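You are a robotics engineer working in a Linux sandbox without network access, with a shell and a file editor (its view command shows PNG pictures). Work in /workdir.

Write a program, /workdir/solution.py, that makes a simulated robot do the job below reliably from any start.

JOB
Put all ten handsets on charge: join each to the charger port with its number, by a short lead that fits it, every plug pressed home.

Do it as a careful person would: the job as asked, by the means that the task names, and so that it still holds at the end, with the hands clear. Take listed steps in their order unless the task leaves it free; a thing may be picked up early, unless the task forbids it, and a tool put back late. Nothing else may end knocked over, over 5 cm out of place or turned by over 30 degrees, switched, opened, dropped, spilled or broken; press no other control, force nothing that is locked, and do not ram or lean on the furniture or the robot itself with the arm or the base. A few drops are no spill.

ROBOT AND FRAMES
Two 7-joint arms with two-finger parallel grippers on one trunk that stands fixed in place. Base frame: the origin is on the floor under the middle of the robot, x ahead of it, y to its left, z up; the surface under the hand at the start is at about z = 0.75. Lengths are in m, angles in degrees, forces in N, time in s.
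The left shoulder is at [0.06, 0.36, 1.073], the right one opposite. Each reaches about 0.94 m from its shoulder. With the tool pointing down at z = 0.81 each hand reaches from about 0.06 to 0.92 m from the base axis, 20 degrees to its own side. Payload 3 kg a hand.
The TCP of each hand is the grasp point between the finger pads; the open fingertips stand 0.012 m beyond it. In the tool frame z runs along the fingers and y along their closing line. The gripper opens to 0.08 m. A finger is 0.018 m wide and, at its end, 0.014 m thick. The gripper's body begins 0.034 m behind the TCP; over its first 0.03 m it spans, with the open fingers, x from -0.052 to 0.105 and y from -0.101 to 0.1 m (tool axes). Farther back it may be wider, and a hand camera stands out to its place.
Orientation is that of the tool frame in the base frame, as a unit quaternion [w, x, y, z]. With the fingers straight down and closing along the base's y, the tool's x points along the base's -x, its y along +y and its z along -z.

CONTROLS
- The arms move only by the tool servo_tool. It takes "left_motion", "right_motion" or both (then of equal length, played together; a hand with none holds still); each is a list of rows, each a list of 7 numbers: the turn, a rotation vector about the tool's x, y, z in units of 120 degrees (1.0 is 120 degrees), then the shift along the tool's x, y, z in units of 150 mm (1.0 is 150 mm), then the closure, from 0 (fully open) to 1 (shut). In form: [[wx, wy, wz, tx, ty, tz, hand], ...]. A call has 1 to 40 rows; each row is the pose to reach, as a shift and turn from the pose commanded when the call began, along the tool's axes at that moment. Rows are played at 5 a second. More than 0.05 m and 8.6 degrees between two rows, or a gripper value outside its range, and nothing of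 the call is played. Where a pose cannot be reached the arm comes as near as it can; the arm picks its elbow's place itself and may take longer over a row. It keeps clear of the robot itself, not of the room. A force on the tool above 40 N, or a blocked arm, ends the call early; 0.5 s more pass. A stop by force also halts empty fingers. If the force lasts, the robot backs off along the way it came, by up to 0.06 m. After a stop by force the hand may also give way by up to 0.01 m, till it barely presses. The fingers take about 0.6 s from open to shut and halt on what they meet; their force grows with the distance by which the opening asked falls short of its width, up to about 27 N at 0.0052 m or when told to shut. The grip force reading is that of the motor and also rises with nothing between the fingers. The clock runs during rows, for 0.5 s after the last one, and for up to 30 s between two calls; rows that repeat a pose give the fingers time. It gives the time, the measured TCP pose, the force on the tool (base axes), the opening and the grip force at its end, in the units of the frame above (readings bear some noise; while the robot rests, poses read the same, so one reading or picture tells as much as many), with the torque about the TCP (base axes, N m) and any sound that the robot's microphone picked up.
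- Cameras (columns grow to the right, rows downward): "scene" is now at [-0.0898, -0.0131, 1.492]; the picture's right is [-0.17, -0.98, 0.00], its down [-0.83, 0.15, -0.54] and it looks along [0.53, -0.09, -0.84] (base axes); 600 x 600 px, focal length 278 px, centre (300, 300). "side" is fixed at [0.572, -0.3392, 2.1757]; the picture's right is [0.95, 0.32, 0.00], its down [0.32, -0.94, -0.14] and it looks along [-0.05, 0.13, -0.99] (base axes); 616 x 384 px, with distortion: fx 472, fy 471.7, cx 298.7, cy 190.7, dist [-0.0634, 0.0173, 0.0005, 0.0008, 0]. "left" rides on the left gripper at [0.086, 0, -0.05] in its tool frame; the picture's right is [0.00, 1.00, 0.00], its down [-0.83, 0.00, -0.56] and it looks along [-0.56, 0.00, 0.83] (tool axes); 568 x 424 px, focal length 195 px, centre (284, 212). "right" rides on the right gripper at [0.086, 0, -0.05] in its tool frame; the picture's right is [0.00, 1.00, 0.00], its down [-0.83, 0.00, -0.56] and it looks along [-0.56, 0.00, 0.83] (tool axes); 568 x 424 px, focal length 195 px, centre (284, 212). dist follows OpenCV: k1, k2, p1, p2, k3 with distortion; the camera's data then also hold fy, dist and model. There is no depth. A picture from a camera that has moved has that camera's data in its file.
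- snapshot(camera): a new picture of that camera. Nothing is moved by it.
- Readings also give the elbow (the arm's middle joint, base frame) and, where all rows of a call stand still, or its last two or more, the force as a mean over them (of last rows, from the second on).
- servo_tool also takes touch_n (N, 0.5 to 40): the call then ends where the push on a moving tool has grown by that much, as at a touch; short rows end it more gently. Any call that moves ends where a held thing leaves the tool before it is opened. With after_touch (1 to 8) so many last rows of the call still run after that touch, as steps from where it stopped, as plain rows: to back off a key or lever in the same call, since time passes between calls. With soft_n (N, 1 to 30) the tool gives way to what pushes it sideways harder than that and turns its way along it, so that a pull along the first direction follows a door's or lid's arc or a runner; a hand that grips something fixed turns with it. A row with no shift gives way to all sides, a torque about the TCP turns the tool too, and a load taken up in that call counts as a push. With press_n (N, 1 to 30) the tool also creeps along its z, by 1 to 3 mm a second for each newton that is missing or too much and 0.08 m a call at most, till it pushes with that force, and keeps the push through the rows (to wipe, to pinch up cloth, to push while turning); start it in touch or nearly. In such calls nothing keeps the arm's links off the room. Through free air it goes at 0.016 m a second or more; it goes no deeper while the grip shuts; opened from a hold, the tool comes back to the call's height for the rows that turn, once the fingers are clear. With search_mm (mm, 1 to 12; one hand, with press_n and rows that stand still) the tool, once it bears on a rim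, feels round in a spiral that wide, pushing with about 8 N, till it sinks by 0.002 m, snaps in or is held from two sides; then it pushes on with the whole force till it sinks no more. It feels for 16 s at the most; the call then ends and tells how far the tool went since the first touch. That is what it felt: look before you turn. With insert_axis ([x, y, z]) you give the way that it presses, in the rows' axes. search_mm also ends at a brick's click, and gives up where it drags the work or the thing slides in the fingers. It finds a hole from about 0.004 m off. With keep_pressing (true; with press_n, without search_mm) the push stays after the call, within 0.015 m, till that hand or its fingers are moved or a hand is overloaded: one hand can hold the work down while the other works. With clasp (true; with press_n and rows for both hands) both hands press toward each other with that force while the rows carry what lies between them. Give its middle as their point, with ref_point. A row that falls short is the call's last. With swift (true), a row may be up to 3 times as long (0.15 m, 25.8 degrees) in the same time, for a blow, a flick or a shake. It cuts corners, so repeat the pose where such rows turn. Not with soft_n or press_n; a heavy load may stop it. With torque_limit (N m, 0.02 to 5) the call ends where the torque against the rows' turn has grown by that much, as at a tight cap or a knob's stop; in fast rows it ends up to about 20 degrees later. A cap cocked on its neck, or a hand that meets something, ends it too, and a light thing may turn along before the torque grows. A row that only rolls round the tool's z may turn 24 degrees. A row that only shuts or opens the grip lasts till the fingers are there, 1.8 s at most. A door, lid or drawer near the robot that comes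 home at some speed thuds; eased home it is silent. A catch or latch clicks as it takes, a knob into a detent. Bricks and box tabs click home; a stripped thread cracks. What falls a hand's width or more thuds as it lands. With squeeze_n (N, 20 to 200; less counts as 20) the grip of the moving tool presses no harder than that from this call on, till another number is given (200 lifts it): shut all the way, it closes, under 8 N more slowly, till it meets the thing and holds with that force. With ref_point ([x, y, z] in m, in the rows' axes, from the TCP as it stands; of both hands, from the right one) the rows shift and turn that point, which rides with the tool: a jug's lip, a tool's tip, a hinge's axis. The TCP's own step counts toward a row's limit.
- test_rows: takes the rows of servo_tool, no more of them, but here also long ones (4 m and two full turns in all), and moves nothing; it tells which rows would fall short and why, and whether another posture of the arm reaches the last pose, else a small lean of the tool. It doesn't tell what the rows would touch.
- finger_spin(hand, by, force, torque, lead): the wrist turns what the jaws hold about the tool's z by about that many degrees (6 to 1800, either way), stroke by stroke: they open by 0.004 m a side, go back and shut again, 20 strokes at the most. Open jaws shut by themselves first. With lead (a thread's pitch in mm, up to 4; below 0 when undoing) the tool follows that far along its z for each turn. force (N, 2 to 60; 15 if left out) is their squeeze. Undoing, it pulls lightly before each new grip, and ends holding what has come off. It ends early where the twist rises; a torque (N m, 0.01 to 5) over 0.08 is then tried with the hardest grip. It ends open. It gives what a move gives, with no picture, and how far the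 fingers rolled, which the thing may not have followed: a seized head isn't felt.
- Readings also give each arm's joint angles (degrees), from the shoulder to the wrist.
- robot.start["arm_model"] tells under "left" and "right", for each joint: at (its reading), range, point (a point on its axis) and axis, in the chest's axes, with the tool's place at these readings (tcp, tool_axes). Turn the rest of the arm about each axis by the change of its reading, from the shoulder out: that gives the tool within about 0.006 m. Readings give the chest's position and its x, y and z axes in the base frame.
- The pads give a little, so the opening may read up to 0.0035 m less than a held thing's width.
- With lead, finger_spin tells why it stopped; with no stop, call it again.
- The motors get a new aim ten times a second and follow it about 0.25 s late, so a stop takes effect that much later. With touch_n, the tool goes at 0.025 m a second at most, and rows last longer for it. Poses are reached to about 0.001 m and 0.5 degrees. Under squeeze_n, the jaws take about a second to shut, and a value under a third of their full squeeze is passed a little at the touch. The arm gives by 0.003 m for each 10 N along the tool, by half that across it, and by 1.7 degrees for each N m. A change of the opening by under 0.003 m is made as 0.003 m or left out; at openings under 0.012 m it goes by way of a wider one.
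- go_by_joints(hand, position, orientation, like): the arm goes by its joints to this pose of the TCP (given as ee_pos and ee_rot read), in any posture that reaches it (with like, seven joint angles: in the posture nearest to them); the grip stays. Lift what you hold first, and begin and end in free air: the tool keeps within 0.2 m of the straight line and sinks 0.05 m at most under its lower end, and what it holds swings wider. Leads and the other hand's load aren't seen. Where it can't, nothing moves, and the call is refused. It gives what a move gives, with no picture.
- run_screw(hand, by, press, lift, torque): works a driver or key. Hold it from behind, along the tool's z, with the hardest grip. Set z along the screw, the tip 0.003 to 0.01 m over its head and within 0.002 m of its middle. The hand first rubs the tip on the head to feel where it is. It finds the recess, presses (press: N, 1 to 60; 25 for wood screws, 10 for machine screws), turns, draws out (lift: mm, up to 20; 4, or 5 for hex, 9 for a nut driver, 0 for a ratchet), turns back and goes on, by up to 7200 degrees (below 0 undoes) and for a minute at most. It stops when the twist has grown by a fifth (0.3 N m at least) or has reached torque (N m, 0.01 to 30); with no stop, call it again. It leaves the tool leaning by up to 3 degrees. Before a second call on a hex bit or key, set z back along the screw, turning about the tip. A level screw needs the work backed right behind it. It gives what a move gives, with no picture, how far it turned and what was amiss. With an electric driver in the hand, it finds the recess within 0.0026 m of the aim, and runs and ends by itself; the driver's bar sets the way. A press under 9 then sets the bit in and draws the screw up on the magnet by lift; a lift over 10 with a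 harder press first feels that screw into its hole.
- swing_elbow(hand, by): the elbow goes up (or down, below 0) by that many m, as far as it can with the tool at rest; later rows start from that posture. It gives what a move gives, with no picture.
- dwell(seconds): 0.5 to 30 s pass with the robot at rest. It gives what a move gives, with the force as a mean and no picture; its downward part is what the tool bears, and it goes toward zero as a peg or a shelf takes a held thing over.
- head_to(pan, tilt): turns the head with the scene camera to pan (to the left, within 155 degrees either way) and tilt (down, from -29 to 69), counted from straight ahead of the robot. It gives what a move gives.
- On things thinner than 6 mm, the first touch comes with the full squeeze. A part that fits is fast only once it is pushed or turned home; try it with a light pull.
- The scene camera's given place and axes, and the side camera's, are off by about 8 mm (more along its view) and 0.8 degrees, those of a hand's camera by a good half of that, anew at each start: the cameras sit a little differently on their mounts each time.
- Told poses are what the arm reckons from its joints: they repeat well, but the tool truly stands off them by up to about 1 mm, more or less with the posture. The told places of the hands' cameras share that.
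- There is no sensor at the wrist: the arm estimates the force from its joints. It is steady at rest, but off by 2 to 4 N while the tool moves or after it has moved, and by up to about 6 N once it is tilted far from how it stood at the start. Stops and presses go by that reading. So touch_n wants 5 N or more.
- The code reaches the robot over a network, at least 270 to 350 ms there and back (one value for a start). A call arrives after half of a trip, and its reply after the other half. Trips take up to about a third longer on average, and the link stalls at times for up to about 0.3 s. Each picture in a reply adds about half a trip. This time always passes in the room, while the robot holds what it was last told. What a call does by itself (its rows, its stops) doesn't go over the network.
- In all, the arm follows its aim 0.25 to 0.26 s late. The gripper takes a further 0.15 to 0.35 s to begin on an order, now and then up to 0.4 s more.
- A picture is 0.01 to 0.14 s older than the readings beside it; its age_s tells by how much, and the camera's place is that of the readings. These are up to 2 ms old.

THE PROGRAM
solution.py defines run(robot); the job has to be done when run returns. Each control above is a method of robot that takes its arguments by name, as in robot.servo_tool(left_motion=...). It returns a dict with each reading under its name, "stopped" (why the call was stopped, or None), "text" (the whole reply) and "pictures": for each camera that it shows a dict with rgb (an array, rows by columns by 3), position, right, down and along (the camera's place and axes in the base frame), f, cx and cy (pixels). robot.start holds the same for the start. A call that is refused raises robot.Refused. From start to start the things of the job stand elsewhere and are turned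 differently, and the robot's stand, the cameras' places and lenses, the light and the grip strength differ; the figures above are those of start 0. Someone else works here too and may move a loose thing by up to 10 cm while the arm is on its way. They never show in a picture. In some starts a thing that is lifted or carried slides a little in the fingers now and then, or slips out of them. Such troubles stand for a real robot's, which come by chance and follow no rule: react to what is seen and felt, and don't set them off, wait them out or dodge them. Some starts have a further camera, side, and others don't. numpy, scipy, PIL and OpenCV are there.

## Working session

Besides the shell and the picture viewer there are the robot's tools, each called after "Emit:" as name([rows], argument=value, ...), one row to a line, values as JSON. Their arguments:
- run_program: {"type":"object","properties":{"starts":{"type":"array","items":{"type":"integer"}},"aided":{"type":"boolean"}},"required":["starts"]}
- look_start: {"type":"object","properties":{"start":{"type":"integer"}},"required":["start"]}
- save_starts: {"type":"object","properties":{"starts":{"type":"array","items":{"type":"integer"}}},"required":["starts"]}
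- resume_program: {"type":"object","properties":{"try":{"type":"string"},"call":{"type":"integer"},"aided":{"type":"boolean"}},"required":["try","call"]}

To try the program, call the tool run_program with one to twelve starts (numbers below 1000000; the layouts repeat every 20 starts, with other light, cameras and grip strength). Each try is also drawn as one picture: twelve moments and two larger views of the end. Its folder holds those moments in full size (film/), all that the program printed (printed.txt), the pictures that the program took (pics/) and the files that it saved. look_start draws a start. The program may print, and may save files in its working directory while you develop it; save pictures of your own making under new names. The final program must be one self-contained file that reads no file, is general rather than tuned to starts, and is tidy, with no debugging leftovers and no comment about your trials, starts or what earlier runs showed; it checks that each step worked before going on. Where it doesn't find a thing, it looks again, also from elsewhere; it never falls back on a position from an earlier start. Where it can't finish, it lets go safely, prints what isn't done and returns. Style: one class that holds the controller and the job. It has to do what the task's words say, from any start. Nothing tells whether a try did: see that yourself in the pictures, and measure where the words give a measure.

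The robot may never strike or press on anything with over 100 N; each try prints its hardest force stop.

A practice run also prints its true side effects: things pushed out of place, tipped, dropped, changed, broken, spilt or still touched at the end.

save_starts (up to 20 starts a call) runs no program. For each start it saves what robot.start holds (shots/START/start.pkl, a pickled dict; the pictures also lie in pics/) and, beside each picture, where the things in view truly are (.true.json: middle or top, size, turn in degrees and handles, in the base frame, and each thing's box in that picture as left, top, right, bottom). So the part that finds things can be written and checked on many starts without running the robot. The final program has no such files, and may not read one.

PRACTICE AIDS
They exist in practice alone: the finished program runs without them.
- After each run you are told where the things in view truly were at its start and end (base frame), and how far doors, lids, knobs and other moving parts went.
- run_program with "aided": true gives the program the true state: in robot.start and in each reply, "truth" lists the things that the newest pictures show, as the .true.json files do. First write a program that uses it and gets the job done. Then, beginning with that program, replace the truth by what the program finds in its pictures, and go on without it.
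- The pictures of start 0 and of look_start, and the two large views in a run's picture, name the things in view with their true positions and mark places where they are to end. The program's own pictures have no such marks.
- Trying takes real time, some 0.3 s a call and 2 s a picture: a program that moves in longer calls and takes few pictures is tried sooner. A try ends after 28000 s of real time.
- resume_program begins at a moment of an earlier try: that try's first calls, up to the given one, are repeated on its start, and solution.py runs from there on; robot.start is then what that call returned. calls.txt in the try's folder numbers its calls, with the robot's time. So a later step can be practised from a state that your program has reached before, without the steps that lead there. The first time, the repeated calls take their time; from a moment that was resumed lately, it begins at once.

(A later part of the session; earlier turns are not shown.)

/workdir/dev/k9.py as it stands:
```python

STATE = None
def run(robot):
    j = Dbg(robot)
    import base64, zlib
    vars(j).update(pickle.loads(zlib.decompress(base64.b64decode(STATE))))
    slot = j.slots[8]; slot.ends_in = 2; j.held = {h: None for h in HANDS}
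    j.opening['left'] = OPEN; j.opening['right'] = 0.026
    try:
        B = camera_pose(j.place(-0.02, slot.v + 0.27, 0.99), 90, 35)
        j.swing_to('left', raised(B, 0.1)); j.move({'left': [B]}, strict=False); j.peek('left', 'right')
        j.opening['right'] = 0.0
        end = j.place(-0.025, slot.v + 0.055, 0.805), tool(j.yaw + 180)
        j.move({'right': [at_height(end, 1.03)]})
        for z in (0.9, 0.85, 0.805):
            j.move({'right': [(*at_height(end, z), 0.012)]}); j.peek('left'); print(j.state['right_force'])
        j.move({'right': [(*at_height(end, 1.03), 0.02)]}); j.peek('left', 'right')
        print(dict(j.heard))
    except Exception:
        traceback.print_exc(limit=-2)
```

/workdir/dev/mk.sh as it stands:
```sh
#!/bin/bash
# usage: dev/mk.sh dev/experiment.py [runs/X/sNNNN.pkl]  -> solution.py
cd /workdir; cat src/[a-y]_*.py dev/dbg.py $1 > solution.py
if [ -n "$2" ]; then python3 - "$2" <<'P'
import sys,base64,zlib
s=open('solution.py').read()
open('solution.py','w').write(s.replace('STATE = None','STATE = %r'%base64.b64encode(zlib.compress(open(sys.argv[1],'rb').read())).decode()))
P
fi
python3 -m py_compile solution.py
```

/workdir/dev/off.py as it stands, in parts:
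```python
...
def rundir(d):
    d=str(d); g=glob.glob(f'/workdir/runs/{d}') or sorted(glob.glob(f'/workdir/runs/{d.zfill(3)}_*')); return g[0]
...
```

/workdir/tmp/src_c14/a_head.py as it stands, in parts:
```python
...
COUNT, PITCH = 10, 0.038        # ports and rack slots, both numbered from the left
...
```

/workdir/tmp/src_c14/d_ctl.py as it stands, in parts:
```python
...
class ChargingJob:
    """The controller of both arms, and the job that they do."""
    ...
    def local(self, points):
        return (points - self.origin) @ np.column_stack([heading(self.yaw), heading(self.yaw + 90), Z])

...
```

```bash
cd /workdir; cat src/a_head.py; cat src/d_ctl.py
```

```text
"""Put ten handsets on charge, each joined to the charger port with its number.

A lead is fetched to the clear strip in front of the charger. Each of its plugs is then picked up by one
hand, passed to the other so that it points along the fingers, and pressed home. Lengths are in m.
"""
import re
from collections import Counter
from contextlib import suppress
from itertools import takewhile
from types import SimpleNamespace as Thing

import cv2
import numpy as np
from scipy.optimize import least_squares
from scipy.spatial.transform import Rotation

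HANDS = ('left', 'right')
OTHER = {'left': 'right', 'right': 'left'}
SIDE = {'left': 1, 'right': -1}
X, Y, Z = np.eye(3)

TABLE = 0.75                    # height of the table top
COUNT, PITCH = 10, 0.038        # ports and rack slots, both numbered from the left
PORT_Z = 0.779                  # height of the charger's top
SOCKET_BACK = 0.077             # the handsets' sockets lie this far behind the ports
SOCKET_Z = {'white': 0.902, 'black': 0.874}     # by the colour of the lead that fits
HOLES = {'wide': (0.0125, 0.005), 'white': (0.009, 0.004), 'black': (0.0036, 0.0036)}     # along x and y

# Plugs: length, width and thickness of the body, then of the metal tip.
PLUGS = {'wide': (0.024, 0.016, 0.008, 0.009, 0.012, 0.0045),
         'white': (0.021, 0.012, 0.0065, 0.007, 0.0083, 0.0025),
         'black': (0.024, 0.011, 0.008, 0.009, 0.003, 0.003)}

SLIPS = (0, 8, -8)              # degrees by which a plug may have slipped round between the pads
TIP_LEVER = 0.028               # from the pads' middle to the tip of a plug that points along the fingers

COLOURS = ('white', 'black')
CABLE_STEP = 0.005

# The bench as seen from the middle of the row of ports (x back, y left, z from the floor), and boxes on it.
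FRONT, BACK, RIGHT, LEFT = -0.191, 0.268, -0.505, 0.48
STATION = np.array([[[-0.028, -0.216, 0], [0.022, 0.216, PORT_Z]],          # charger
                    [[0.025, -0.211, 0], [0.13, 0.211, 0.757]],             # rack's foot
                    [[0.03, -0.195, 0], [0.13, 0.195, 0.812]],              # rack
                    [[0.04, -0.18, 0], [0.114, 0.18, 0.904]]])              # handsets
WALLS = np.array([[[BACK, -2, 0], [2, 2, 3]], [[-2, -2, 0], [2, RIGHT, 3]], [[FRONT, LEFT + 0.04, 0], [2, 2, 0.95]]])
STANDING_PLUGS = np.array([[[-0.01, -0.178, 0], [0.01, 0.178, 0.815]], [[0.068, -0.178, 0], [0.086, 0.178, 0.935]]])
# Zones of the bench: the hand that looks, its camera's place and lean, and two corners.
ZONES = {'left back': ('left', (0.075, 0.29, 1.0), 0, (0.02, 0.05), (BACK, LEFT)),
         'left front': ('left', (-0.06, 0.29, 1.01), -20, (FRONT, 0.1), (0.09, LEFT)),
         'right back': ('right', (0.075, -0.29, 1.0), 0, (0.02, RIGHT), (BACK, -0.05)),
         'right front': ('right', (-0.06, -0.29, 1.01), -20, (FRONT, RIGHT), (0.09, -0.1)),
         'front': ('right', (-0.1, 0.1, 1.02), -20, (FRONT, -0.15), (-0.02, 0.36))}
# Where there is room to take a plug however it points: on both sides of the station, and before it.
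ROOMY = np.array([[[0.03, -0.37, 0], [0.1, -0.29, 1]], [[-0.1, 0.29, 0], [0.1, 0.35, 1]],
                  [[-0.125, -0.06, 0], [-0.1, 0.2, 1]]])
CORD = -0.228                   # the charger's own cord runs back along this line
STRIP = -0.115                  # the middle of the clear strip before the charger
HIGH = 1.06                     # an empty hand passes over everything at this height
CARRY = 1.09                    # a lead hangs clear of the table from this height

OPEN, PINCH = 0.08, 0.032
PAD_GIVE = 0.001                # the opening reads this much less than a held plug's width
PORT_LEAN = 20                  # over a port, the wrist leans away from the rack by so many degrees
GRIP_AHEAD = 0.002              # a plug is picked up with the pads' middle this far ahead of its body
HAND_BOXES = np.array([[[-0.03, -0.102, -0.092], [0.03, 0.102, -0.034]],    # body, in the tool frame
                       [[-0.052, -0.03, -0.09], [-0.03, 0.03, -0.045]],     # its back
                       [[0.03, -0.02, -0.085], [0.11, 0.02, -0.04]],        # camera
                       [[-0.05, -0.05, -0.33], [0.05, 0.05, -0.092]]])      # wrist
# The forearm bulges toward the other arm: balls so far from the wrist that way and toward the elbow.
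FOREARM, FOREARM_RADIUS = np.array([[0, 0], [0.05, 0], [0.09, 0], [0.09, 0.06]]), 0.045
CAMERA_AT = np.array([0.086, 0.0, -0.05])       # a hand's camera, in its tool frame
MOUNT_SPREAD = np.array([0.005, 0.005, 0.008, 0.008, 0.008, 0.008])     # how far it may be off, in m and radians
PADS_AT = np.array([[-0.0046, -0.0476, 0.0048], [-0.0046, 0.0476, 0.0048]])     # the open fingers' dark pads


# ---------------------------------------------------------------- geometry

def unit(v):
    v = np.asarray(v, float)
    return v / np.linalg.norm(v)


def wound(degrees, middle=0):
    """The same angle, within half a turn of middle."""
    return (degrees - middle + 180) % 360 - 180 + middle


def heading(degrees):
    return np.array([np.cos(np.radians(degrees)), np.sin(np.radians(degrees)), 0.0])


def frame(z, x):
    """The tool orientation with the fingers along z and the camera's side toward x."""
    z = unit(z)
    x = unit(np.asarray(x, float) - z * np.dot(x, z))
    return np.column_stack([x, np.cross(z, x), z])


def angle_between(R, S):
    return np.degrees(np.arccos(np.clip((np.trace(R.T @ S) - 1) / 2, -1, 1)))


def grid(*axes):
    return np.stack(np.meshgrid(*axes, indexing='ij'), -1).reshape(-1, len(axes))


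def tool(yaw, lean=0.0):
    """Fingers down with the camera's side toward the heading yaw; lean tips the wrist toward that side."""
    side = heading(yaw)
    return frame(-Z * np.cos(np.radians(lean)) - side * np.sin(np.radians(lean)), side)


def camera_pose(eye, yaw, lean):
    R = tool(yaw, lean)
    return np.asarray(eye, float) - R @ CAMERA_AT, R


def parking_pose(hand):
    return np.array([0.36, SIDE[hand] * 0.4, 1.4]), tool(SIDE[hand] * 130)


def pinch_pose(point, yaw, lean):
    """The pose with the fingertips just over the table on both sides of a point."""
    R = tool(yaw, lean)
    p = np.r_[point[:2], 0] - R[:, 2] * 0.008
    return at_height((p, R), TABLE + 0.0012 - 0.012 * R[2, 2] + 0.009 * abs(R[2, 0]))


def taking_way(pose, held):
    """The way of the hand that takes a plug over from one at this pose. It comes in with its camera's side
    foremost, so that the cable leaves it on that side. A wide plug is taken by its flats."""
    p, R = pose
    along, wide = R[:, 0], held.kind == 'wide'
    crosswise = wide and by_edges('wide', held.width)
    camera, aside = (-np.sign(R[0, 1]) * R[:, 1], 0.045) if crosswise else (R[:, 2], 0.02)
    lean = np.radians(PORT_LEAN * wide)
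    S = frame(along * np.cos(lean) - camera * np.sin(lean), camera)
    take = p + R @ held.face - along * PLUGS[held.kind][0] / 2 - S[:, 2] * 0.012
    return [(take - along * behind - camera * off, S, row) for behind, off, row in
            ((0.09, 0.045, 0.045), (0.05, 0.045, 0.025), (0.012, aside, 0.025), (0.012, 0, 0.012), (0, 0, 0.005))]


def wide_hold(deeper=0.0):
    """How a wide plug sits in the fingers that have taken it over."""
    along = X * np.sin(np.radians(PORT_LEAN)) + Z * np.cos(np.radians(PORT_LEAN))
    return Thing(kind='wide', along=along, face=Z * 0.012 + along * (0.012 - deeper), width=PLUGS['wide'][2])


def upright(held, face, yaw, slip=0):
    """The pose that holds a plug tip down, with its face at this point and the camera toward yaw, if the plug has
    slipped round between the pads by so many degrees."""
    pads, turn = Z * 0.006, Rotation.from_rotvec(Y * np.radians(slip))
    R = tool(yaw, np.degrees(np.arctan2(held.along[0], held.along[2])) + slip)
    return face - R @ (pads + turn.apply(held.face - pads)), R


def holds(kind, opening):
    """Whether fingers at this opening can be holding the body of a plug of this kind."""
    _, width, thick, *_ = PLUGS[kind]
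    return thick - 0.0016 < opening < np.hypot(width, thick) + 0.0004


def by_edges(kind, opening):
    """Whether fingers at this opening hold a plug by its narrow edges rather than by its flats."""
    _, width, thick, *_ = PLUGS[kind]
    return opening > (width + thick) / 2 - 0.0006


def by_flats(kind, opening):
    """Whether fingers at this opening lie squarely on a plug's flats."""
    return abs(opening + PAD_GIVE - PLUGS[kind][2]) < 0.0014


def flats_at(kind, turns, openings):
    """The turn about a plug's length at which fingers meet its flats, if at these turns they shut to these openings."""
    _, width, thick, *_ = PLUGS[kind]
    guesses = np.arange(-30, 127)
    askew = np.radians(guesses[:, None] - turns)
    gives = thick * abs(np.cos(askew)) + width * abs(np.sin(askew)) - openings
    return guesses[(gives.std(1) + 0.3 * abs(gives.mean(1) - PAD_GIVE) + 1e-8 * guesses).argmin()]


def pinch_at(point, yaw, half, side=0, skew=0, lean=0, lift=0):
    """A grip on something of this half width that lies along yaw on the bench. Side 180 has the camera behind;
    with a lift, the fingertips stay over any cables that lie there."""
    askew = np.radians(abs(skew))
    reach = max(half + 0.0045, 0.0052 / np.cos(askew)) + 0.009 * np.tan(askew)
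    return Thing(pose=raised(pinch_pose(point, yaw + side + skew, lean), lift), opening=min(2 * reach, OPEN),
                 side=side, lean=lean, lift=lift, across=heading(yaw + 90), half=half)


def cheapest(options, surcharge):
    """The cost and the rest of that option (cost, ...) which costs least with its surcharge. That is slow to work
    out, so it is asked for only where it can matter."""
    best = np.inf, None
    for cost, *rest in sorted(options, key=lambda option: option[0]):
        if cost >= best[0]:
            break
        best = min(best, (cost + surcharge(*rest), rest), key=lambda option: option[0])
    return best


def turned(pose, point, axis, degrees):
    turn = Rotation.from_rotvec(unit(axis) * np.radians(degrees)).as_matrix()
    return point + turn @ (pose[0] - point), turn @ pose[1]


def raised(pose, by):
    return pose[0] + Z * by, pose[1]


def at_height(pose, z):
    return raised(pose, z - pose[0][2])


def box_points(low, high, spacing=0.02):
    return grid(*[np.linspace(a, b, int((b - a) / spacing) + 2) for a, b in zip(low, high)])


def gap(points, boxes):
    """The least distance from the points to the boxes; below 0 where a point lies inside one."""
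    beyond = np.maximum(boxes[:, None, 0] - points, points - boxes[:, None, 1])
    return (np.linalg.norm(np.maximum(beyond, 0), axis=2) + np.minimum(beyond.max(2), 0)).min(initial=1.0)


def hidden(eye, points, boxes):
    """Which points lie behind one of the boxes, as seen from eye."""
    ends = (boxes[:, :, None] - eye) / (points - eye + 1e-9)
    return (ends.min(1).max(2).clip(0) < ends.max(1).min(2).clip(max=1)).any(0)


class Setback(Exception):
    """A step didn't work; the job may try it again."""


class Refusal(Setback):
    """The robot refused a call, and nothing has moved."""


class ChargingJob:
    """The controller of both arms, and the job that they do."""

    def __init__(self, robot):
        self.robot = robot
        self.state = dict(robot.start)
        chest = np.array(self.state['chest position'])
        self.arms = {hand: arm_chain(self.state['arm_model'][hand], chest, SIDE[hand]) for hand in HANDS}
        self.opening = {hand: OPEN for hand in HANDS}
        self.held = {hand: None for hand in HANDS}
        self.mount = {hand: np.zeros(6) for hand in HANDS}      # each camera's true place, less the told one
        self.origin, self.yaw = np.zeros(3), 0.0                # of the station's frame
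        self.slots = []
        self.heard = Counter()                                  # sounds: a plug snaps home and pops out
        self.doubts = []                                        # what is to be told at the end
        self.loose = {}                                         # plugs by the zone that they were last seen in
        self.changed = set(ZONES)                               # zones that want a new look
        self.tried = []                                         # (plug, pose) of grips that came to nothing

    # ------------------------------------------------------------ controller

    def call(self, control, **arguments):
        try:
            reply = getattr(self.robot, control)(**arguments)
        except self.robot.Refused as refusal:
            raise Refusal(refusal) from refusal
        self.state.update(reply)
        self.heard.update(re.findall(r'\w+', ' '.join(re.findall(r'^heard:(.*)', reply['text'], re.M))))
        return reply

    def pose(self, hand):
        w, x, y, z = self.state[hand + '_ee_rot']
        return np.array(self.state[hand + '_ee_pos'], float), Rotation.from_quat([x, y, z, w]).as_matrix()

    def width(self, hand):
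        return self.state[hand + '_gripper_width']

    def row(self, hand, p, R):
        p0, R0 = self.pose(hand)
        spin = np.degrees(Rotation.from_matrix(R0.T @ R).as_rotvec()) / 120
        return [float(v) for v in (*spin, *(R0.T @ (p - p0) / 0.15), 1 - self.opening[hand] / OPEN)]

    def trace(self, hand, way):
        """One pose for each row along straight lines through the poses of way."""
        poses = [self.pose(hand)]
        for p, R, *slow in way:
            p0, R0 = poses[-1]
            spin = Rotation.from_matrix(R0.T @ R).as_rotvec()
            count = int(max(np.linalg.norm(p - p0) / min([0.047, *slow]), angle_between(R0, R) / 8.3)) + 1
            poses += [(p0 + (p - p0) * i / count, R0 @ Rotation.from_rotvec(spin * i / count).as_matrix())
                      for i in range(1, count + 1)]
        return poses[1:]

    def move(self, ways, strict=True, **guard):
        """Move each hand through its poses (p, R), or (p, R, length of a row) for a slower stretch.
        Unless strict, it will do if the arm comes as near as it can."""
        traces = {hand: self.trace(hand, way) for hand, way in ways.items()}
        length = max(map(len, traces.values()))
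        traces = {hand: poses + poses[-1:] * (length - len(poses)) for hand, poses in traces.items()}
        while length:
            count = min(length, 40)
            for hand, poses in traces.items():
                beyond = [angle_between(self.pose(hand)[1], R) > 160 for _, R in poses[:count]]
                count = max(1, beyond.index(True)) if any(beyond) else count
            free = self.play({hand: poses[:count] for hand, poses in traces.items()}, **guard)
            for hand, poses in traces.items():
                if free and not self.stands_at(hand, poses[count - 1]):
                    self.play({hand: self.trace(hand, [(*poses[count - 1], 0.03)])[:40]}, **guard)
                if not self.stands_at(hand, poses[count - 1]):
                    if strict:
                        raise Setback(f'the {hand} hand fell short of its aim')
                    return
            traces, length = {hand: poses[count:] for hand, poses in traces.items()}, length - count

    def play(self, traces, **guard):
        reply = self.call('servo_tool', **guard, **{hand + '_motion': [self.row(hand, *pose) for pose in poses]
                                                    for hand, poses in traces.items()})
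        if reply['stopped'] and 'blocked' not in reply['stopped']:
            raise Setback(reply['stopped'])
        return not reply['stopped']

    def stands_at(self, hand, pose):
        p, R = self.pose(hand)
        return np.linalg.norm(p - pose[0]) < 0.02 and angle_between(R, pose[1]) < 6

    def grip(self, hand, opening):
        self.opening[hand] = opening
        self.move({hand: [self.pose(hand)]})
        return self.width(hand)

    def within_reach(self, hand, pose):
        """The pose, or the nearest one that the arm can take toward the middle of its reach."""
        outward = (pose[0] - self.arms[hand].points[0]) * [1, 1, 0]
        poses = ((pose[0] + (0.5 * unit(outward) - outward) * share, pose[1]) for share in np.arange(0, 0.7, 0.05))
        return next((near for near in poses if self.strain(hand, near) < 0.6), pose)

    def above(self, hand, pose):
        """The poses that lead up from this one to where the hand is over everything, with room to turn."""
        top = pose if pose[0][2] > HIGH - 0.01 else self.within_reach(hand, at_height(pose, HIGH))
        u, v, z = self.local(top[0])
        poses = [pose, top, (self.place(min(u, BACK - 0.14), max(v, RIGHT + 0.14), z), pose[1])]
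        return [pose] + [now for before, now in zip(poses, poses[1:]) if np.linalg.norm(now[0] - before[0]) > 0.01]

    def swing_to(self, hand, pose):
        """Go to a pose through free air by the joints, which also brings the elbow up."""
        found = posture(self.arms[hand], pose)
        x, y, z, w = Rotation.from_matrix(pose[1]).as_quat().tolist()
        try:
            reply = self.call('go_by_joints', hand=hand, position=pose[0].tolist(), orientation=[w, x, y, z],
                              **({'like': found.angles.tolist()} if found else {}))
            if reply['stopped']:
                raise Setback(reply['stopped'])
        except Refusal:
            self.move({hand: route(self.arms[hand], self.pose(hand), [], pose)})

    def park(self, hand):
        if np.linalg.norm(self.pose(hand)[0] - parking_pose(hand)[0]) > 0.03:
            self.move({hand: self.above(hand, self.pose(hand))[1:]}, strict=False)
            self.swing_to(hand, parking_pose(hand))

    def elbow_room(self, elbow):
        return gap(self.local(np.array([elbow])), WALLS) - 0.11

    def raise_elbow(self, hand):
        """Long turns of the wrist let the elbow sag aside: toward the wall, or to where it would swing right round
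        on the next way down or up."""
        found = posture(self.arms[hand], self.pose(hand))
        if found and found.angles[1] < 20:
            cramped = self.elbow_room(self.state[hand + '_elbow']) < min(0.09, self.elbow_room(found.elbow) - 0.015)
            if cramped or abs(self.state[hand + '_joint angles'][2] - found.angles[2]) > 20:
                self.swing_to(hand, self.pose(hand))

    def travel(self, hand, pose):
        """Bring an empty hand to a pose: up, over everything, and down. A long way goes by the joints, unless
        their arc would meet the back wall."""
        self.park(OTHER[hand])
        rise, descent = self.above(hand, self.pose(hand)), self.above(hand, pose)[::-1]
        across = route(self.arms[hand], rise[-1], [], descent[0])
        ends = self.local(np.array([rise[-1][0], descent[0][0]]))
        swings = len(across) > 8 and (ends[:, 0].min() < 0.03 or np.ptp(ends[:, 1]) < 0.2)
        self.move({hand: rise[1:] + ([] if swings else across)})
        if swings:
            self.swing_to(hand, descent[0])
        self.raise_elbow(hand)
        self.move({hand: descent[1:]})

    def look(self, hand):
        picture = self.call('snapshot', camera=hand)['pictures'][hand]
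        told = np.array(picture['position']), np.column_stack([picture['right'], picture['down'], picture['along']])
        view = remounted(Thing(rgb=picture['rgb'], f=picture['f'], c=np.array([picture['cx'], picture['cy']]) - 0.5,
                               told=told, hand=hand, tool=self.pose(hand)), self.mount[hand])
        p, R = view.tool
        fingertips = project(view, p + R @ [0.011, 0, 0.013])[1]
        view.clear = np.zeros(view.rgb.shape[:2], np.uint8)
        view.clear[2:int(fingertips) - 2, 2:-2] = 1
        return view

    # ------------------------------------------------------------ the station

    def place(self, u, v, z):
        """A point of the station's frame, in the base frame."""
        return self.origin + heading(self.yaw) * u + heading(self.yaw + 90) * v + Z * z

    def local(self, points):
        return (points - self.origin) @ np.column_stack([heading(self.yaw), heading(self.yaw + 90), Z])

    def sight_pads(self):
        """Where each camera sees its own finger pads, held up before the wall."""
        sightings = {}
        for x, z, lean in ((0.36, 1.33, 0), (0.4, 1.4, 20), (0.33, 1.25, -15)):
            hands = [hand for hand in HANDS if hand not in sightings]
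            if hands:
                poses = {hand: (np.array([x, SIDE[hand] * 0.36, z]), tool(180, lean)) for hand in hands}
                self.move({hand: route(self.arms[hand], self.pose(hand), [], poses[hand]) for hand in hands})
            for hand in hands:
                view = self.look(hand)
                pixels = find_pads(view.rgb)
                if pixels is not None:
                    sightings[hand] = view, pixels
        return list(sightings.values())

    def calibrate(self, pads, ports):
        """Fit the cameras' mounts and the station's frame to the sightings of pads and ports."""
        def misses(x):
            mounts = dict(zip(HANDS, x[3:].reshape(2, 6)))
            row = np.c_[placed(x[None, :3], port_row())[0], np.full(COUNT, PORT_Z)]
            parts = [mount / MOUNT_SPREAD for mount in mounts.values()]
            parts += [(project(remounted(view, mounts[view.hand]), view.tool[0] + PADS_AT @ view.tool[1].T) - pixels) / 0.4
                      for view, pixels in pads]
            parts += [(project(remounted(view, mounts[view.hand]), row[indices]) - pixels) / 0.5
                      for view, indices, pixels in ports]
            return np.concatenate([part.ravel() for part in parts])

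        x = np.r_[self.origin[:2], self.yaw, self.mount['left'], self.mount['right']]
        x = least_squares(misses, x, loss='soft_l1', x_scale=np.r_[0.01, 0.01, 1, MOUNT_SPREAD, MOUNT_SPREAD]).x
        self.origin, self.yaw, self.mount = np.r_[x[:2], 0], x[2], dict(zip(HANDS, x[3:].reshape(2, 6)))

    def locate_charger(self):
        for eye in ((0.42, -0.12, 1.15), (0.4, -0.03, 1.18), (0.44, -0.22, 1.2)):
            self.move({'right': route(self.arms['right'], self.pose('right'), [], camera_pose(eye, 180, -20))})
            rough = find_charger(self.look('right'))
            if rough is not None:
                self.origin, self.yaw = np.r_[rough[:2], 0], rough[2]
                return
        raise Setback('the charger was not found')

    def survey(self):
        """Find the station, its ports and the handsets' sockets, and true up the cameras on the way."""
        pads = self.sight_pads()
        self.calibrate(pads, [])
        self.locate_charger()
        views, ports = [], []
        for hand in ('right', 'left'):
            side = SIDE[hand]
            for v, yaw in ((-0.11, 180), (0, 180), (0, 110), (0.12, 180)):
                pose = self.within_reach(hand, camera_pose(self.place(0.03, side * v, 1.025), side * yaw, -15))
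                if views and views[-1].hand == hand:
                    self.move({hand: [pose]}, strict=False)
                else:
                    self.travel(hand, pose)
                view = self.look(hand)
                near = [(i, p) for i, p in find_ports(view, np.r_[self.origin[:2], self.yaw]) if abs(p - view.p)[1] < 0.16]
                if len(near) > 3:
                    ports.append((view, [i for i, _ in near], project(view, [p for _, p in near])))
                views.append(view)
        if len({i for _, indices, _ in ports for i in indices}) < COUNT:
            raise Setback('not all ports were found')
        self.calibrate(pads, ports)
        views = [remounted(view, self.mount[view.hand]) for view in views]
        self.slots = [self.find_slot(views, index, v) for index, (_, v) in enumerate(port_row())]

    def find_slot(self, views, index, v):
        """A port, the socket of the handset with its number, and the colour of the lead that fits that socket."""
        options = []
        for colour in COLOURS:
            holes = sight_hole(views, self.place(SOCKET_BACK, v, SOCKET_Z[colour]), colour, 0.005)
            holes = [(point, score) for point, score in holes if score > 0.2]
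            if holes:
                options.append((sum(score for _, score in holes), colour, np.median([p for p, _ in holes], 0)))
        if not options:
            raise Setback(f'the socket of handset {index + 1} was not found')
        _, colour, socket = max(options, key=lambda option: option[0])
        return Thing(number=index + 1, v=v, port=self.place(0, v, PORT_Z), socket=socket, colour=colour,
                     ends_in=0, hanging=False)
```

```bash
cd /workdir; dev/mk.sh dev/k9.py runs/038_start75/s0114.pkl; grep -n "^#11[0-6] " runs/038_start75/log.txt | cut -c1-200
```

```text
152:#110 t=241.3 r=199 servo right=8 | p=[0.507, -0.2855, 0.9147] w=0.0076 F=[0.9, 0.1, 1.9] q=[-14, -1, 24, 146, 1, 34, 9] 
153:#111 t=245.9 r=205 servo right=10 press=20 searc=5 | p=[0.5081, -0.2856, 0.8955] w=0.0076 F=[-0.6, 0.4, 3.1] q=[-14, 2, 23, 146, -2, 32, 11] STOP  10 (right hand): sank the right : [0.0004, -0.000
154:#112 t=247.4 r=207 servo right=1 | p=[0.508, -0.2857, 0.8955] w=0.0265 F=[0.0, 0.5, 1.4] q=[-14, 2, 23, 146, -2, 32, 11] 
155:#113 t=250.3 r=209 servo right=10 | p=[0.5244, -0.2859, 1.0347] w=0.0265 F=[0.5, -0.7, -0.4] q=[-13, -12, 22, 136, 5, 55, 5] 
156:#114 t=250.3 r=209 snaps camer=right 
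162:#115 t=254.0 r=211 servo right=7 | p=[0.3956, -0.054, 1.0598] w=0.0324 F=[-0.2, 1.3, -0.3] q=[1, -7, 35, 125, 16, 78, 30] 
163:#116 t=256.0 r=211 go_by hand=right | p=[0.3958, -0.0545, 1.0597] w=0.0324 F=[0.8, 0.3, -0.4] q=[28, -6, 10, 125, 13, 77, 32] 
```

Emit:
resume_program(try="038_start75", call=113, aided=true)

```text
start 75: the program ran to its end; ended at 270 s after 14 calls; force stops 0; side effects: none; picture: runs/042_start75/film.png
truly, at the start (base frame, m): short white lead middle [0.599, 0.242, 0.753]; wide white plug middle [0.628, 0.158, 0.755], turned -59.0 degrees; narrow white plug middle [0.662, 0.179, 0.753], turned 58.0 degrees; short black lead middle [0.326, -0.55, 0.752]; wide black plug middle [0.287, -0.468, 0.754], turned 102.0 degrees; round-pin black plug middle [0.329, -0.46, 0.754], turned -93.0 degrees; short white lead middle [0.496, 0.246, 0.752]; wide white plug middle [0.452, 0.168, 0.754], turned -106.0 degrees; narrow white plug middle [0.492, 0.156, 0.753], turned 77.0 degrees; short white lead middle [0.312, 0.231, 0.752]; wide white plug middle [0.271, 0.152, 0.754], turned -104.0 degrees; narrow white plug middle [0.311, 0.142, 0.753], turned 79.0 degrees; short black lead middle [0.663, -0.533, 0.752]; wide black plug middle [0.627, -0.45, 0.754], turned 100.0 degrees; round-pin black plug middle [0.668, -0.443, 0.754], turned -94.0 degrees; short white lead middle [0.505, -0.503, 0.752]
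truly, at the end (base frame, m): short white lead middle [0.599, 0.242, 0.753]; wide white plug middle [0.628, 0.158, 0.755], turned -59.0 degrees; narrow white plug middle [0.662, 0.179, 0.753], turned 58.0 degrees; short black lead middle [0.475, -0.321, 0.877]; wide black plug middle [0.432, -0.286, 0.79], turned -90.0 degrees; round-pin black plug middle [0.508, -0.286, 0.883], turned -90.0 degrees; short white lead middle [0.496, 0.246, 0.752]; wide white plug middle [0.452, 0.168, 0.754], turned -106.0 degrees; narrow white plug middle [0.492, 0.156, 0.753], turned 77.0 degrees; short white lead middle [0.312, 0.231, 0.752]; wide white plug middle [0.271, 0.152, 0.754], turned -104.0 degrees; narrow white plug middle [0.311, 0.142, 0.753], turned 79.0 degrees; short black lead middle [0.663, -0.533, 0.752]; wide black plug middle [0.627, -0.45, 0.754], turned 100.0 degrees; round-pin black plug middle [0.668, -0.443, 0.754], turned -94.0 degrees; short white lead middle [0.505, -0.503, 0.752]
[0.7, 0.5, 1.5]
[-0.5, 1.6, 2.2]
[0.2, 0.8, 0.6]
{}
```

```bash
cd /workdir; ls runs/042_start75/pics | head -30; python3 - <<'P'
import cv2,glob,numpy as np
fs=sorted(glob.glob('runs/042_start75/pics/*left.png'))
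print(fs)
ims=[cv2.imread(f)[::-1,::-1] for f in fs[-5:]]
ims=[cv2.resize(i[60:360,134:434],None,fx=1.6,fy=1.6,interpolation=cv2.INTER_CUBIC) for i in ims]
while len(ims)<6: ims.append(np.zeros_like(ims[0]))
cv2.imwrite('tmp/m.png',np.vstack([np.hstack(ims[:3]),np.hstack(ims[3:6])]))
P
```

```text
146_left.json
146_left.png
147_right.json
147_right.png
150_left.json
150_left.png
152_left.json
152_left.png
155_left.json
155_left.png
157_left.json
157_left.png
158_right.json
158_right.png
['runs/042_start75/pics/146_left.png', 'runs/042_start75/pics/150_left.png', 'runs/042_start75/pics/152_left.png', 'runs/042_start75/pics/155_left.png', 'runs/042_start75/pics/157_left.png']
```

View /workdir/tmp/m.png

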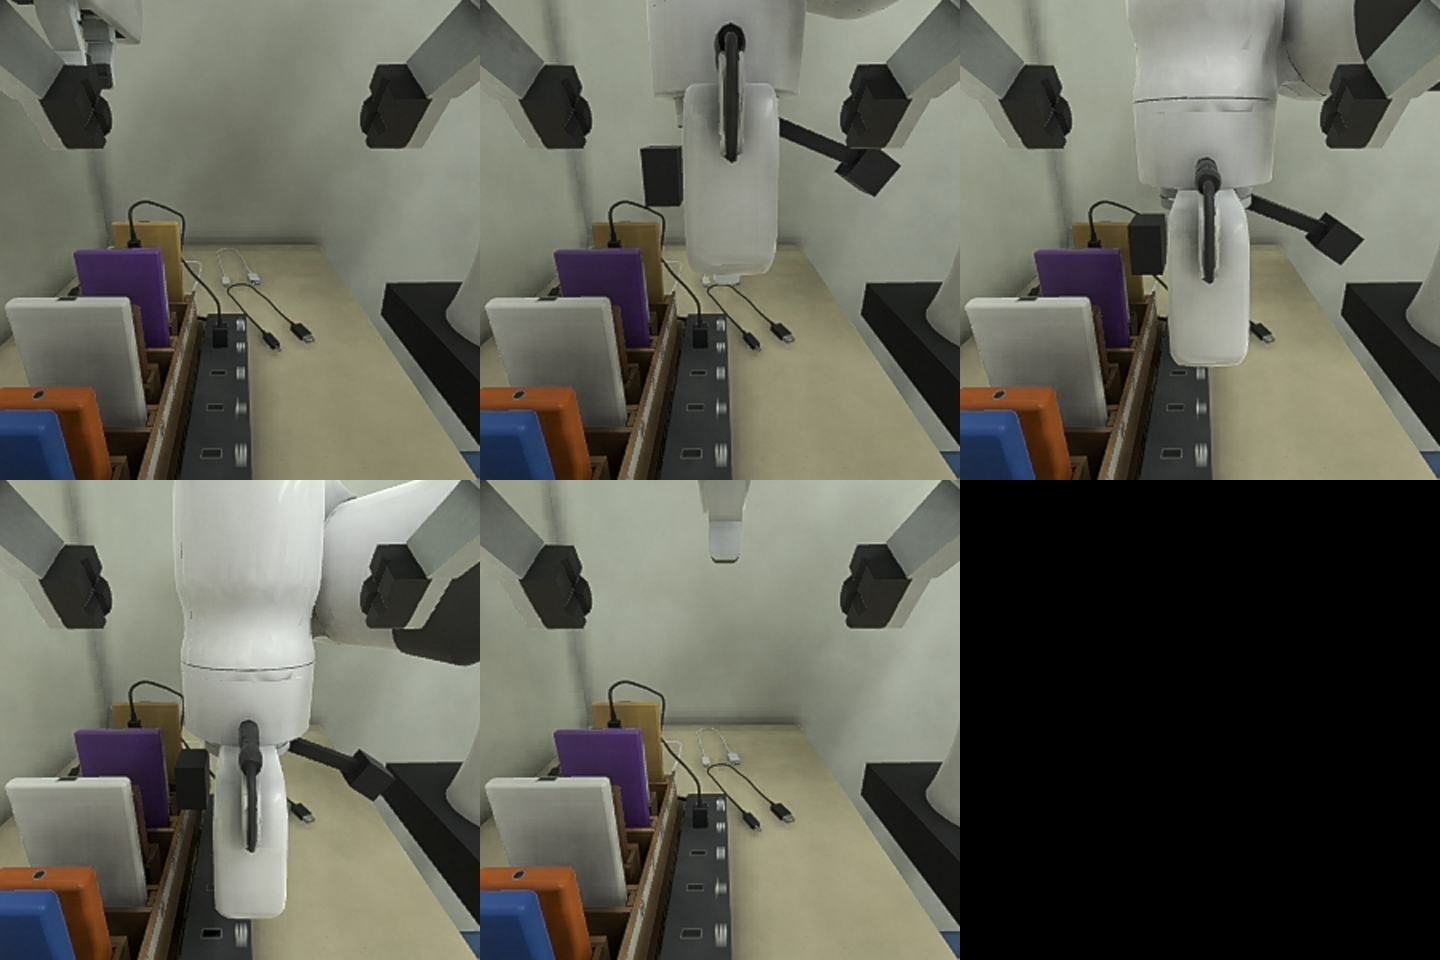

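```bash
cd /workdir; cat dev/k6.py dev/k7.py dev/k8.py; ls runs | tail -12; cat dev/off.py
```

```text
STATE = None
STEPS = [(0, 0, 0.003), (-0.014, 0, 0.038), (-0.02, 0, 0.055), (-0.027, 0, 0.075), (-0.034, 0, 0.095)]
WATCH = True
def run(robot):
    j = Dbg(robot)
    import base64, zlib
    vars(j).update(pickle.loads(zlib.decompress(base64.b64decode(STATE))))
    p, R = j.pose('left'); v = j.local(p)[1]
    j.opening['right'] = OPEN; j.opening['left'] = 0
    A = camera_pose(j.place(0.17, v - 0.02, 1.1), 0, 0)
    B = camera_pose(j.place(0.06, v - 0.25, 1.04), -90, 22)
    try:
        if WATCH:
            j.swing_to('right', raised(B, 0.08)); j.move({'right': [B]}, strict=False); j.peek('right')
            B2 = camera_pose(j.place(0.15, v - 0.15, 1.06), -50, 10)
            j.move({'right': [B2]}, strict=False); j.peek('right')
        j.held['left'] = None
        j.grip('left', 0.026)
        F0 = np.array(j.state['left_force'])
        for s in STEPS:
            try: j.move({'left': [(p + j.place(*s) - j.origin, R, 0.004)]}, strict=False, touch_n=6)
            except Setback as e: print(e)
            print(s, np.round(j.local(j.pose('left')[0]) - j.local(p), 3), np.round(j.state['left_force'] - F0, 1), dict(j.heard))
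            if WATCH: j.peek('right')
    except Exception:
        traceback.print_exc(limit=-2)

STATE = None
def run(robot):
    j = Dbg(robot)
    import base64, zlib
    vars(j).update(pickle.loads(zlib.decompress(base64.b64decode(STATE))))
    p, R = j.pose('left'); v = j.local(p)[1]
    slot = min(j.slots, key=lambda s: abs(s.v - v))
    j.opening['right'] = PINCH; j.opening['left'] = 0
    try:
        j.leave_port('left', slot)
        print(dict(j.heard))
    except Exception:
        traceback.print_exc(limit=-2)

STATE = None
def run(robot):
    j = Dbg(robot)
    import base64, zlib
    vars(j).update(pickle.loads(zlib.decompress(base64.b64decode(STATE))))
    p, R = j.pose('left'); v = j.local(p)[1]
    slot = min(j.slots, key=lambda s: abs(s.v - v))
    j.opening['right'] = PINCH; j.opening['left'] = 0
    def pull(hand, name):
        p, R = j.pose(hand); F0 = np.array(j.state[hand + '_force']); pops = j.heard['pop']; out = []
        for k in range(1, 16):
            try: j.play({hand: [(j.pose(hand)[0] + Z * 0.001, R)]})
            except Setback as e: out.append(str(e)[:40])
            out.append('%.1f:%.1f' % ((j.pose(hand)[0] - p)[2] * 1000, j.state[hand + '_force'][2] - F0[2]))
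            if j.heard['pop'] > pops: out.append('POP'); break
        print(name, *out)
    try:
        j.grip('left', 0.02); j.move({'left': [(p + R[:, 2] * 0.004, R, 0.002)]}); j.grip('left', 0)
        pull('left', 'wide')
        j.leave_port('left', slot)
        for n, z in ((10, 0.924), (5, 0.897)):
            s = j.slots[n - 1]; pose = np.r_[s.socket[:2], z], tool(j.yaw + 180)
            j.opening['right'] = 0.026
            j.travel('right', raised((pose[0] + X * 0.016, pose[1]), 0.1)); j.move({'right': [(pose[0] + X * 0.016, pose[1], 0.01), (*raised(pose, -0.003), 0.005)]}, strict=False)
            print(j.grip('right', 0))
            pull('right', s.colour)
            j.let_go('right', back=0.016)
    except Exception:
        traceback.print_exc(limit=-2)
037_start56
037_start58
038_start41
038_start43
038_start52
038_start74
038_start75
038_start76
039_start76
040_start76
041_start76
042_start75
import pickle,glob,json,time,sys,os,copy,traceback
exec(''.join(open(f).read() for f in sorted(glob.glob('/workdir/src/[a-y]_*.py')))+open('/workdir/dev/dbg.py').read())
np.set_printoptions(precision=4,suppress=True,linewidth=170)
def rundir(d):
    d=str(d); g=glob.glob(f'/workdir/runs/{d}') or sorted(glob.glob(f'/workdir/runs/{d.zfill(3)}_*')); return g[0]
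def draw(plan,plugs,z=1.0):
    im=plan.rgb.copy(); im[~plan.seen]//=2; im=cv2.resize(im,None,fx=z,fy=z,interpolation=cv2.INTER_CUBIC)
    for p in plugs:
        L,w,t,tip=PLUGS[p.kind][:4]; h=(t if p.on_edge else w)/2+0.002
        o=np.array([[0,h],[tip+0.002,0],[0,-h],[-L,-h],[-L,h]])
        q=((placed(np.array([[*p.face[:2],p.yaw]]),o)[0]-plan.low)/plan.step+0.5)[:,::-1]*z-0.5
        col=(255,0,0) if p.kind=='wide' else (0,0,255)
        cv2.polylines(im,[np.round(q*8).astype(np.int32)],True,col,1,cv2.LINE_AA,3)
        for c in p.cable: cv2.circle(im,tuple(int(v) for v in (c[:2]-plan.low)[::-1]/plan.step*z),1,(0,200,0),-1)
        cv2.putText(im,'%d%s'%(p.score*100,'e' if p.on_edge else ''),tuple(int(v) for v in q[3]+[6,0]),0,0.4,col,1)
    return im
def pics(d):
    """call number -> picture file"""
    d=rundir(d); G=sorted(glob.glob(d+'/pics/*.png'),key=lambda g:int(os.path.basename(g).split('_')[0]))
    N=[int(l.split()[0][1:]) for l in open(d+'/log.txt') if l.startswith('#') and ' snaps ' in l]
    return dict(zip(N,G[len(G)-len(N):]))
def views(d,tag=None,hand=None,n=None):
    out=[]; P=pics(d); d=rundir(d)
    for f in sorted(glob.glob(d+'/v*.pkl')):
        k=int(f[-8:-4])
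        if n is not None and k not in np.atleast_1d(n): continue
        v=Thing(**pickle.load(open(f,'rb'))); v.n=k; v.run=d
        if (tag and v.tag not in tag.split()) or (hand and v.hand!=hand): continue
        v.file=P[k]; v.rgb=cv2.imread(v.file)[...,::-1].copy(); c=np.zeros(v.rgb.shape[:2],np.uint8); c[2:v.clear+2,2:-2]=1; v.clear=c
        out.append(v)
    return out
def job(v=None,start=0):
    j=ChargingJob(Thing(start=pickle.load(open(f'/workdir/shots/{start}/start.pkl','rb'))))
    if v is not None: j.origin,j.yaw=v.origin,v.yaw
    return j
def tile(ims,cols,out='/workdir/tmp/m.png',z=1):
    h=max(i.shape[0] for i in ims);w=max(i.shape[1] for i in ims); W=np.zeros((h*-(-len(ims)//cols),w*cols,3),np.uint8)
    for k,i in enumerate(ims): W[k//cols*h:k//cols*h+i.shape[0],k%cols*w:k%cols*w+i.shape[1]]=i
    cv2.imwrite(out,cv2.resize(W[...,::-1],None,fx=z,fy=z,interpolation=cv2.INTER_AREA if z<1 else cv2.INTER_CUBIC))
def show(d,ns,cols=3,z=1,out='/workdir/tmp/m.png'):
    P=pics(d); ims=[]
    for n in (ns if not isinstance(ns,tuple) else [k for k in P if ns[0]<=k<=ns[1]]):
        im=cv2.imread(P[n])[...,::-1].copy()
        if im.shape[0]==600: im=cv2.resize(im[130:400,110:472],(568,424),interpolation=cv2.INTER_CUBIC)
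        cv2.putText(im,'%d %s'%(n,P[n].split('_')[-1][:-4]),(4,16),0,0.55,(255,255,0),2); ims.append(im)
    tile(ims,cols,out,z)
```

```bash
cd /workdir; cat > dev/loops.py <<'P'
exec(open('/workdir/dev/off.py').read())
for d in sys.argv[1:]:
    d=rundir(d); print(d); last={}
    for f in sorted(glob.glob(d+'/v*.pkl')):
        v=Thing(**pickle.load(open(f,'rb'))); j=Thing(origin=v.origin,yaw=v.yaw)
        T=v.truth
        for i,t in enumerate(T):
            if 'lead' in t['name'] and t['centre'][2]>0.84 and i+1<len(T) and 'wide' in T[i+1]['name']:
                c=ChargingJob.local(j,np.array(t['centre'])); w=ChargingJob.local(j,np.array(T[i+1]['centre'])); s=np.array(t['size'])
                n=round(5.5-w[1]/PITCH)
                e=np.round(1000*np.array([c[0],c[1]-w[1],c[2],*s])).astype(int)
                if n not in last or abs(last[n]-e).max()>6:
                    print('  ',f[-8:-4],n,t['name'][6],e.tolist(),t.get('yaw'),v.tag[:12]); last[n]=e
P
python3 dev/loops.py 038_start76 038_start75 | head -90
```

```text
/workdir/runs/038_start76Traceback (most recent call last):
  File "/workdir/dev/loops.py", line 9, in <module>
    c=ChargingJob.local(j,np.array(t['centre'])); w=ChargingJob.local(j,np.array(T[i+1]['centre'])); s=np.array(t['size'])
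                                                                                                                ~^^^^^^^^
KeyError: 'size'
```

```bash
cd /workdir; python3 - <<'P'
import pickle,glob
v=pickle.load(open(sorted(glob.glob('runs/038_start76/v*.pkl'))[-3],'rb')) if False else None
exec(open('/workdir/dev/off.py').read())
v=pickle.load(open(sorted(glob.glob('runs/038_start76/v*.pkl'))[-3],'rb'))
for t in v['truth']: print(t)
P
```

```text
{'name': 'short white lead', 'centre': [0.639, 0.202, 0.752], 'corners': [[0.662, 0.134, 0.753], [0.649, 0.254, 0.752], [0.618, 0.251, 0.752], [0.628, 0.133, 0.754]], 'top_z': 0.754}
{'name': 'wide white plug', 'centre': [0.63, 0.114, 0.754], 'size': [0.008, 0.016, 0.041], 'yaw': 160.0, 'tilt': 90, 'foot_top_z': [0.75, 0.758]}
{'name': 'narrow white plug', 'centre': [0.663, 0.117, 0.753], 'size': [0.007, 0.012, 0.036], 'yaw': 97.0, 'tilt': 90, 'foot_top_z': [0.75, 0.757]}
{'name': 'short black lead', 'centre': [0.45, -0.3, 0.885], 'corners': [[0.508, -0.286, 0.903], [0.507, -0.284, 0.918], [0.417, -0.318, 0.893], [0.43, -0.335, 0.902]], 'top_z': 0.921}
{'name': 'wide black plug', 'centre': [0.432, -0.286, 0.789], 'size': [0.008, 0.016, 0.041], 'yaw': -90.0, 'tilt': 0, 'foot_top_z': [0.769, 0.81]}
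{'name': 'round-pin black plug', 'centre': [0.508, -0.286, 0.883], 'size': [0.008, 0.011, 0.041], 'yaw': -90.0, 'tilt': 0, 'foot_top_z': [0.863, 0.904]}
{'name': 'short white lead', 'centre': [0.358, 0.022, 0.778], 'corners': [[0.433, 0.017, 0.813], [0.315, 0.105, 0.763], [0.306, 0.087, 0.771], [0.363, -0.022, 0.774]], 'top_z': 0.827}
{'name': 'wide white plug', 'centre': [0.433, 0.018, 0.79], 'size': [0.008, 0.016, 0.041], 'yaw': 90.0, 'tilt': 1, 'foot_top_z': [0.769, 0.811]}
{'name': 'narrow white plug', 'centre': [0.329, 0.113, 0.757], 'size': [0.007, 0.012, 0.036], 'yaw': -151.0, 'tilt': 70, 'foot_top_z': [0.748, 0.767]}
{'name': 'short white lead', 'centre': [0.451, -0.146, 0.893], 'corners': [[0.508, -0.172, 0.931], [0.428, -0.108, 0.891], [0.421, -0.144, 0.834], [0.496, -0.183, 0.948]], 'top_z': 0.951}
{'name': 'wide white plug', 'centre': [0.432, -0.172, 0.79], 'size': [0.008, 0.016, 0.041], 'yaw': -89.0, 'tilt': 0, 'foot_top_z': [0.769, 0.81]}
{'name': 'narrow white plug', 'centre': [0.508, -0.172, 0.914], 'size': [0.007, 0.012, 0.036], 'yaw': 90.0, 'tilt': 0, 'foot_top_z': [0.895, 0.932]}
{'name': 'short black lead', 'centre': [0.472, 0.016, 0.877], 'corners': [[0.478, 0.066, 0.883], [0.475, 0.066, 0.871], [0.433, -0.02, 0.809], [0.513, -0.029, 0.918]], 'top_z': 0.921}
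{'name': 'wide black plug', 'centre': [0.432, -0.02, 0.79], 'size': [0.008, 0.016, 0.041], 'yaw': -89.0, 'tilt': 1, 'foot_top_z': [0.769, 0.81]}
{'name': 'round-pin black plug', 'centre': [0.507, -0.02, 0.884], 'size': [0.008, 0.011, 0.041], 'yaw': 89.0, 'tilt': 0, 'foot_top_z': [0.863, 0.904]}
{'name': 'short white lead', 'centre': [0.471, -0.084, 0.894], 'corners': [[0.508, -0.057, 0.946], [0.432, -0.049, 0.839], [0.47, -0.129, 0.898], [0.47, -0.129, 0.898]], 'top_z': 0.957}
```

```bash
cd /workdir; cat > dev/loops.py <<'P'
exec(open('/workdir/dev/off.py').read())
for d in sys.argv[1:]:
    d=rundir(d); print(d); last={}
    for f in sorted(glob.glob(d+'/v*.pkl')):
        v=Thing(**pickle.load(open(f,'rb'))); j=Thing(origin=v.origin,yaw=v.yaw)
        T=v.truth
        for i,t in enumerate(T):
            if 'lead' in t['name'] and t['centre'][2]>0.84 and i+1<len(T) and 'wide' in T[i+1]['name']:
                c=ChargingJob.local(j,np.array(t['corners'])); w=ChargingJob.local(j,np.array(T[i+1]['centre']))
                n=round(5.5-w[1]/PITCH); c[:,1]-=w[1]
                e=np.round(1000*np.array([c[:,0].min(),c[:,1].min(),c[:,1].max(),t['top_z']])).astype(int)
                if n not in last or abs(last[n]-e).max()>8:
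                    print('  ',f[-8:-4],n,t['name'][6],'umin %d  v %d..%d  top %d'%tuple(e), end=';' ); last[n]=e
    print()
P
python3 dev/loops.py 038_start76 038_start75 038_start41 038_start74| head -90
```

```text
/workdir/runs/038_start76
   0120 9 b umin -16  v -50..1  top 922;   0474 6 w umin -34  v -9..47  top 951;   0569 2 b umin -8  v -10..82  top 921;   0612 6 w umin -15  v -11..62  top 951;   0719 4 w umin -25  v -9..53  top 946;   0779 3 w umin -58  v -18..-14  top 945;   0907 2 b umin 1  v -9..86  top 921;
/workdir/runs/038_start75
   0118 9 b umin 1  v -85..4  top 927;   0327 8 w umin -40  v -5..38  top 951;   0384 8 w umin -31  v -9..52  top 951;   0412 5 b umin 1  v -84..3  top 927;   0621 4 w umin -37  v -30..0  top 955;   0662 4 w umin -13  v -64..1  top 955;
/workdir/runs/038_start41
   0121 9 b umin -24  v -31..1  top 930;   0170 9 b umin -7  v -59..3  top 921;   0360 8 w umin -32  v -9..54  top 950;   0478 8 w umin -22  v -8..67  top 950;   0585 6 w umin -36  v -11..39  top 952;   0685 2 b umin 1  v -67..3  top 926;   0719 6 w umin -24  v -13..51  top 951;   0748 6 w umin -5  v -12..71  top 951;   0801 2 b umin 3  v -77..3  top 925;   0829 6 w umin -3  v 0..73  top 951;
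/workdir/runs/038_start74
   0120 9 b umin 0  v -82..4  top 929;   0183 10 w umin -41  v -7..39  top 950;   0232 10 w umin -27  v -9..60  top 951;   0578 2 b umin -2  v -1..77  top 933;   0654 4 w umin -37  v -27..1  top 956;   0700 4 w umin -13  v -60..6  top 956;   0728 3 w umin -28  v -42..4  top 958;   0773 3 w umin -4  v -65..4  top 958;
```

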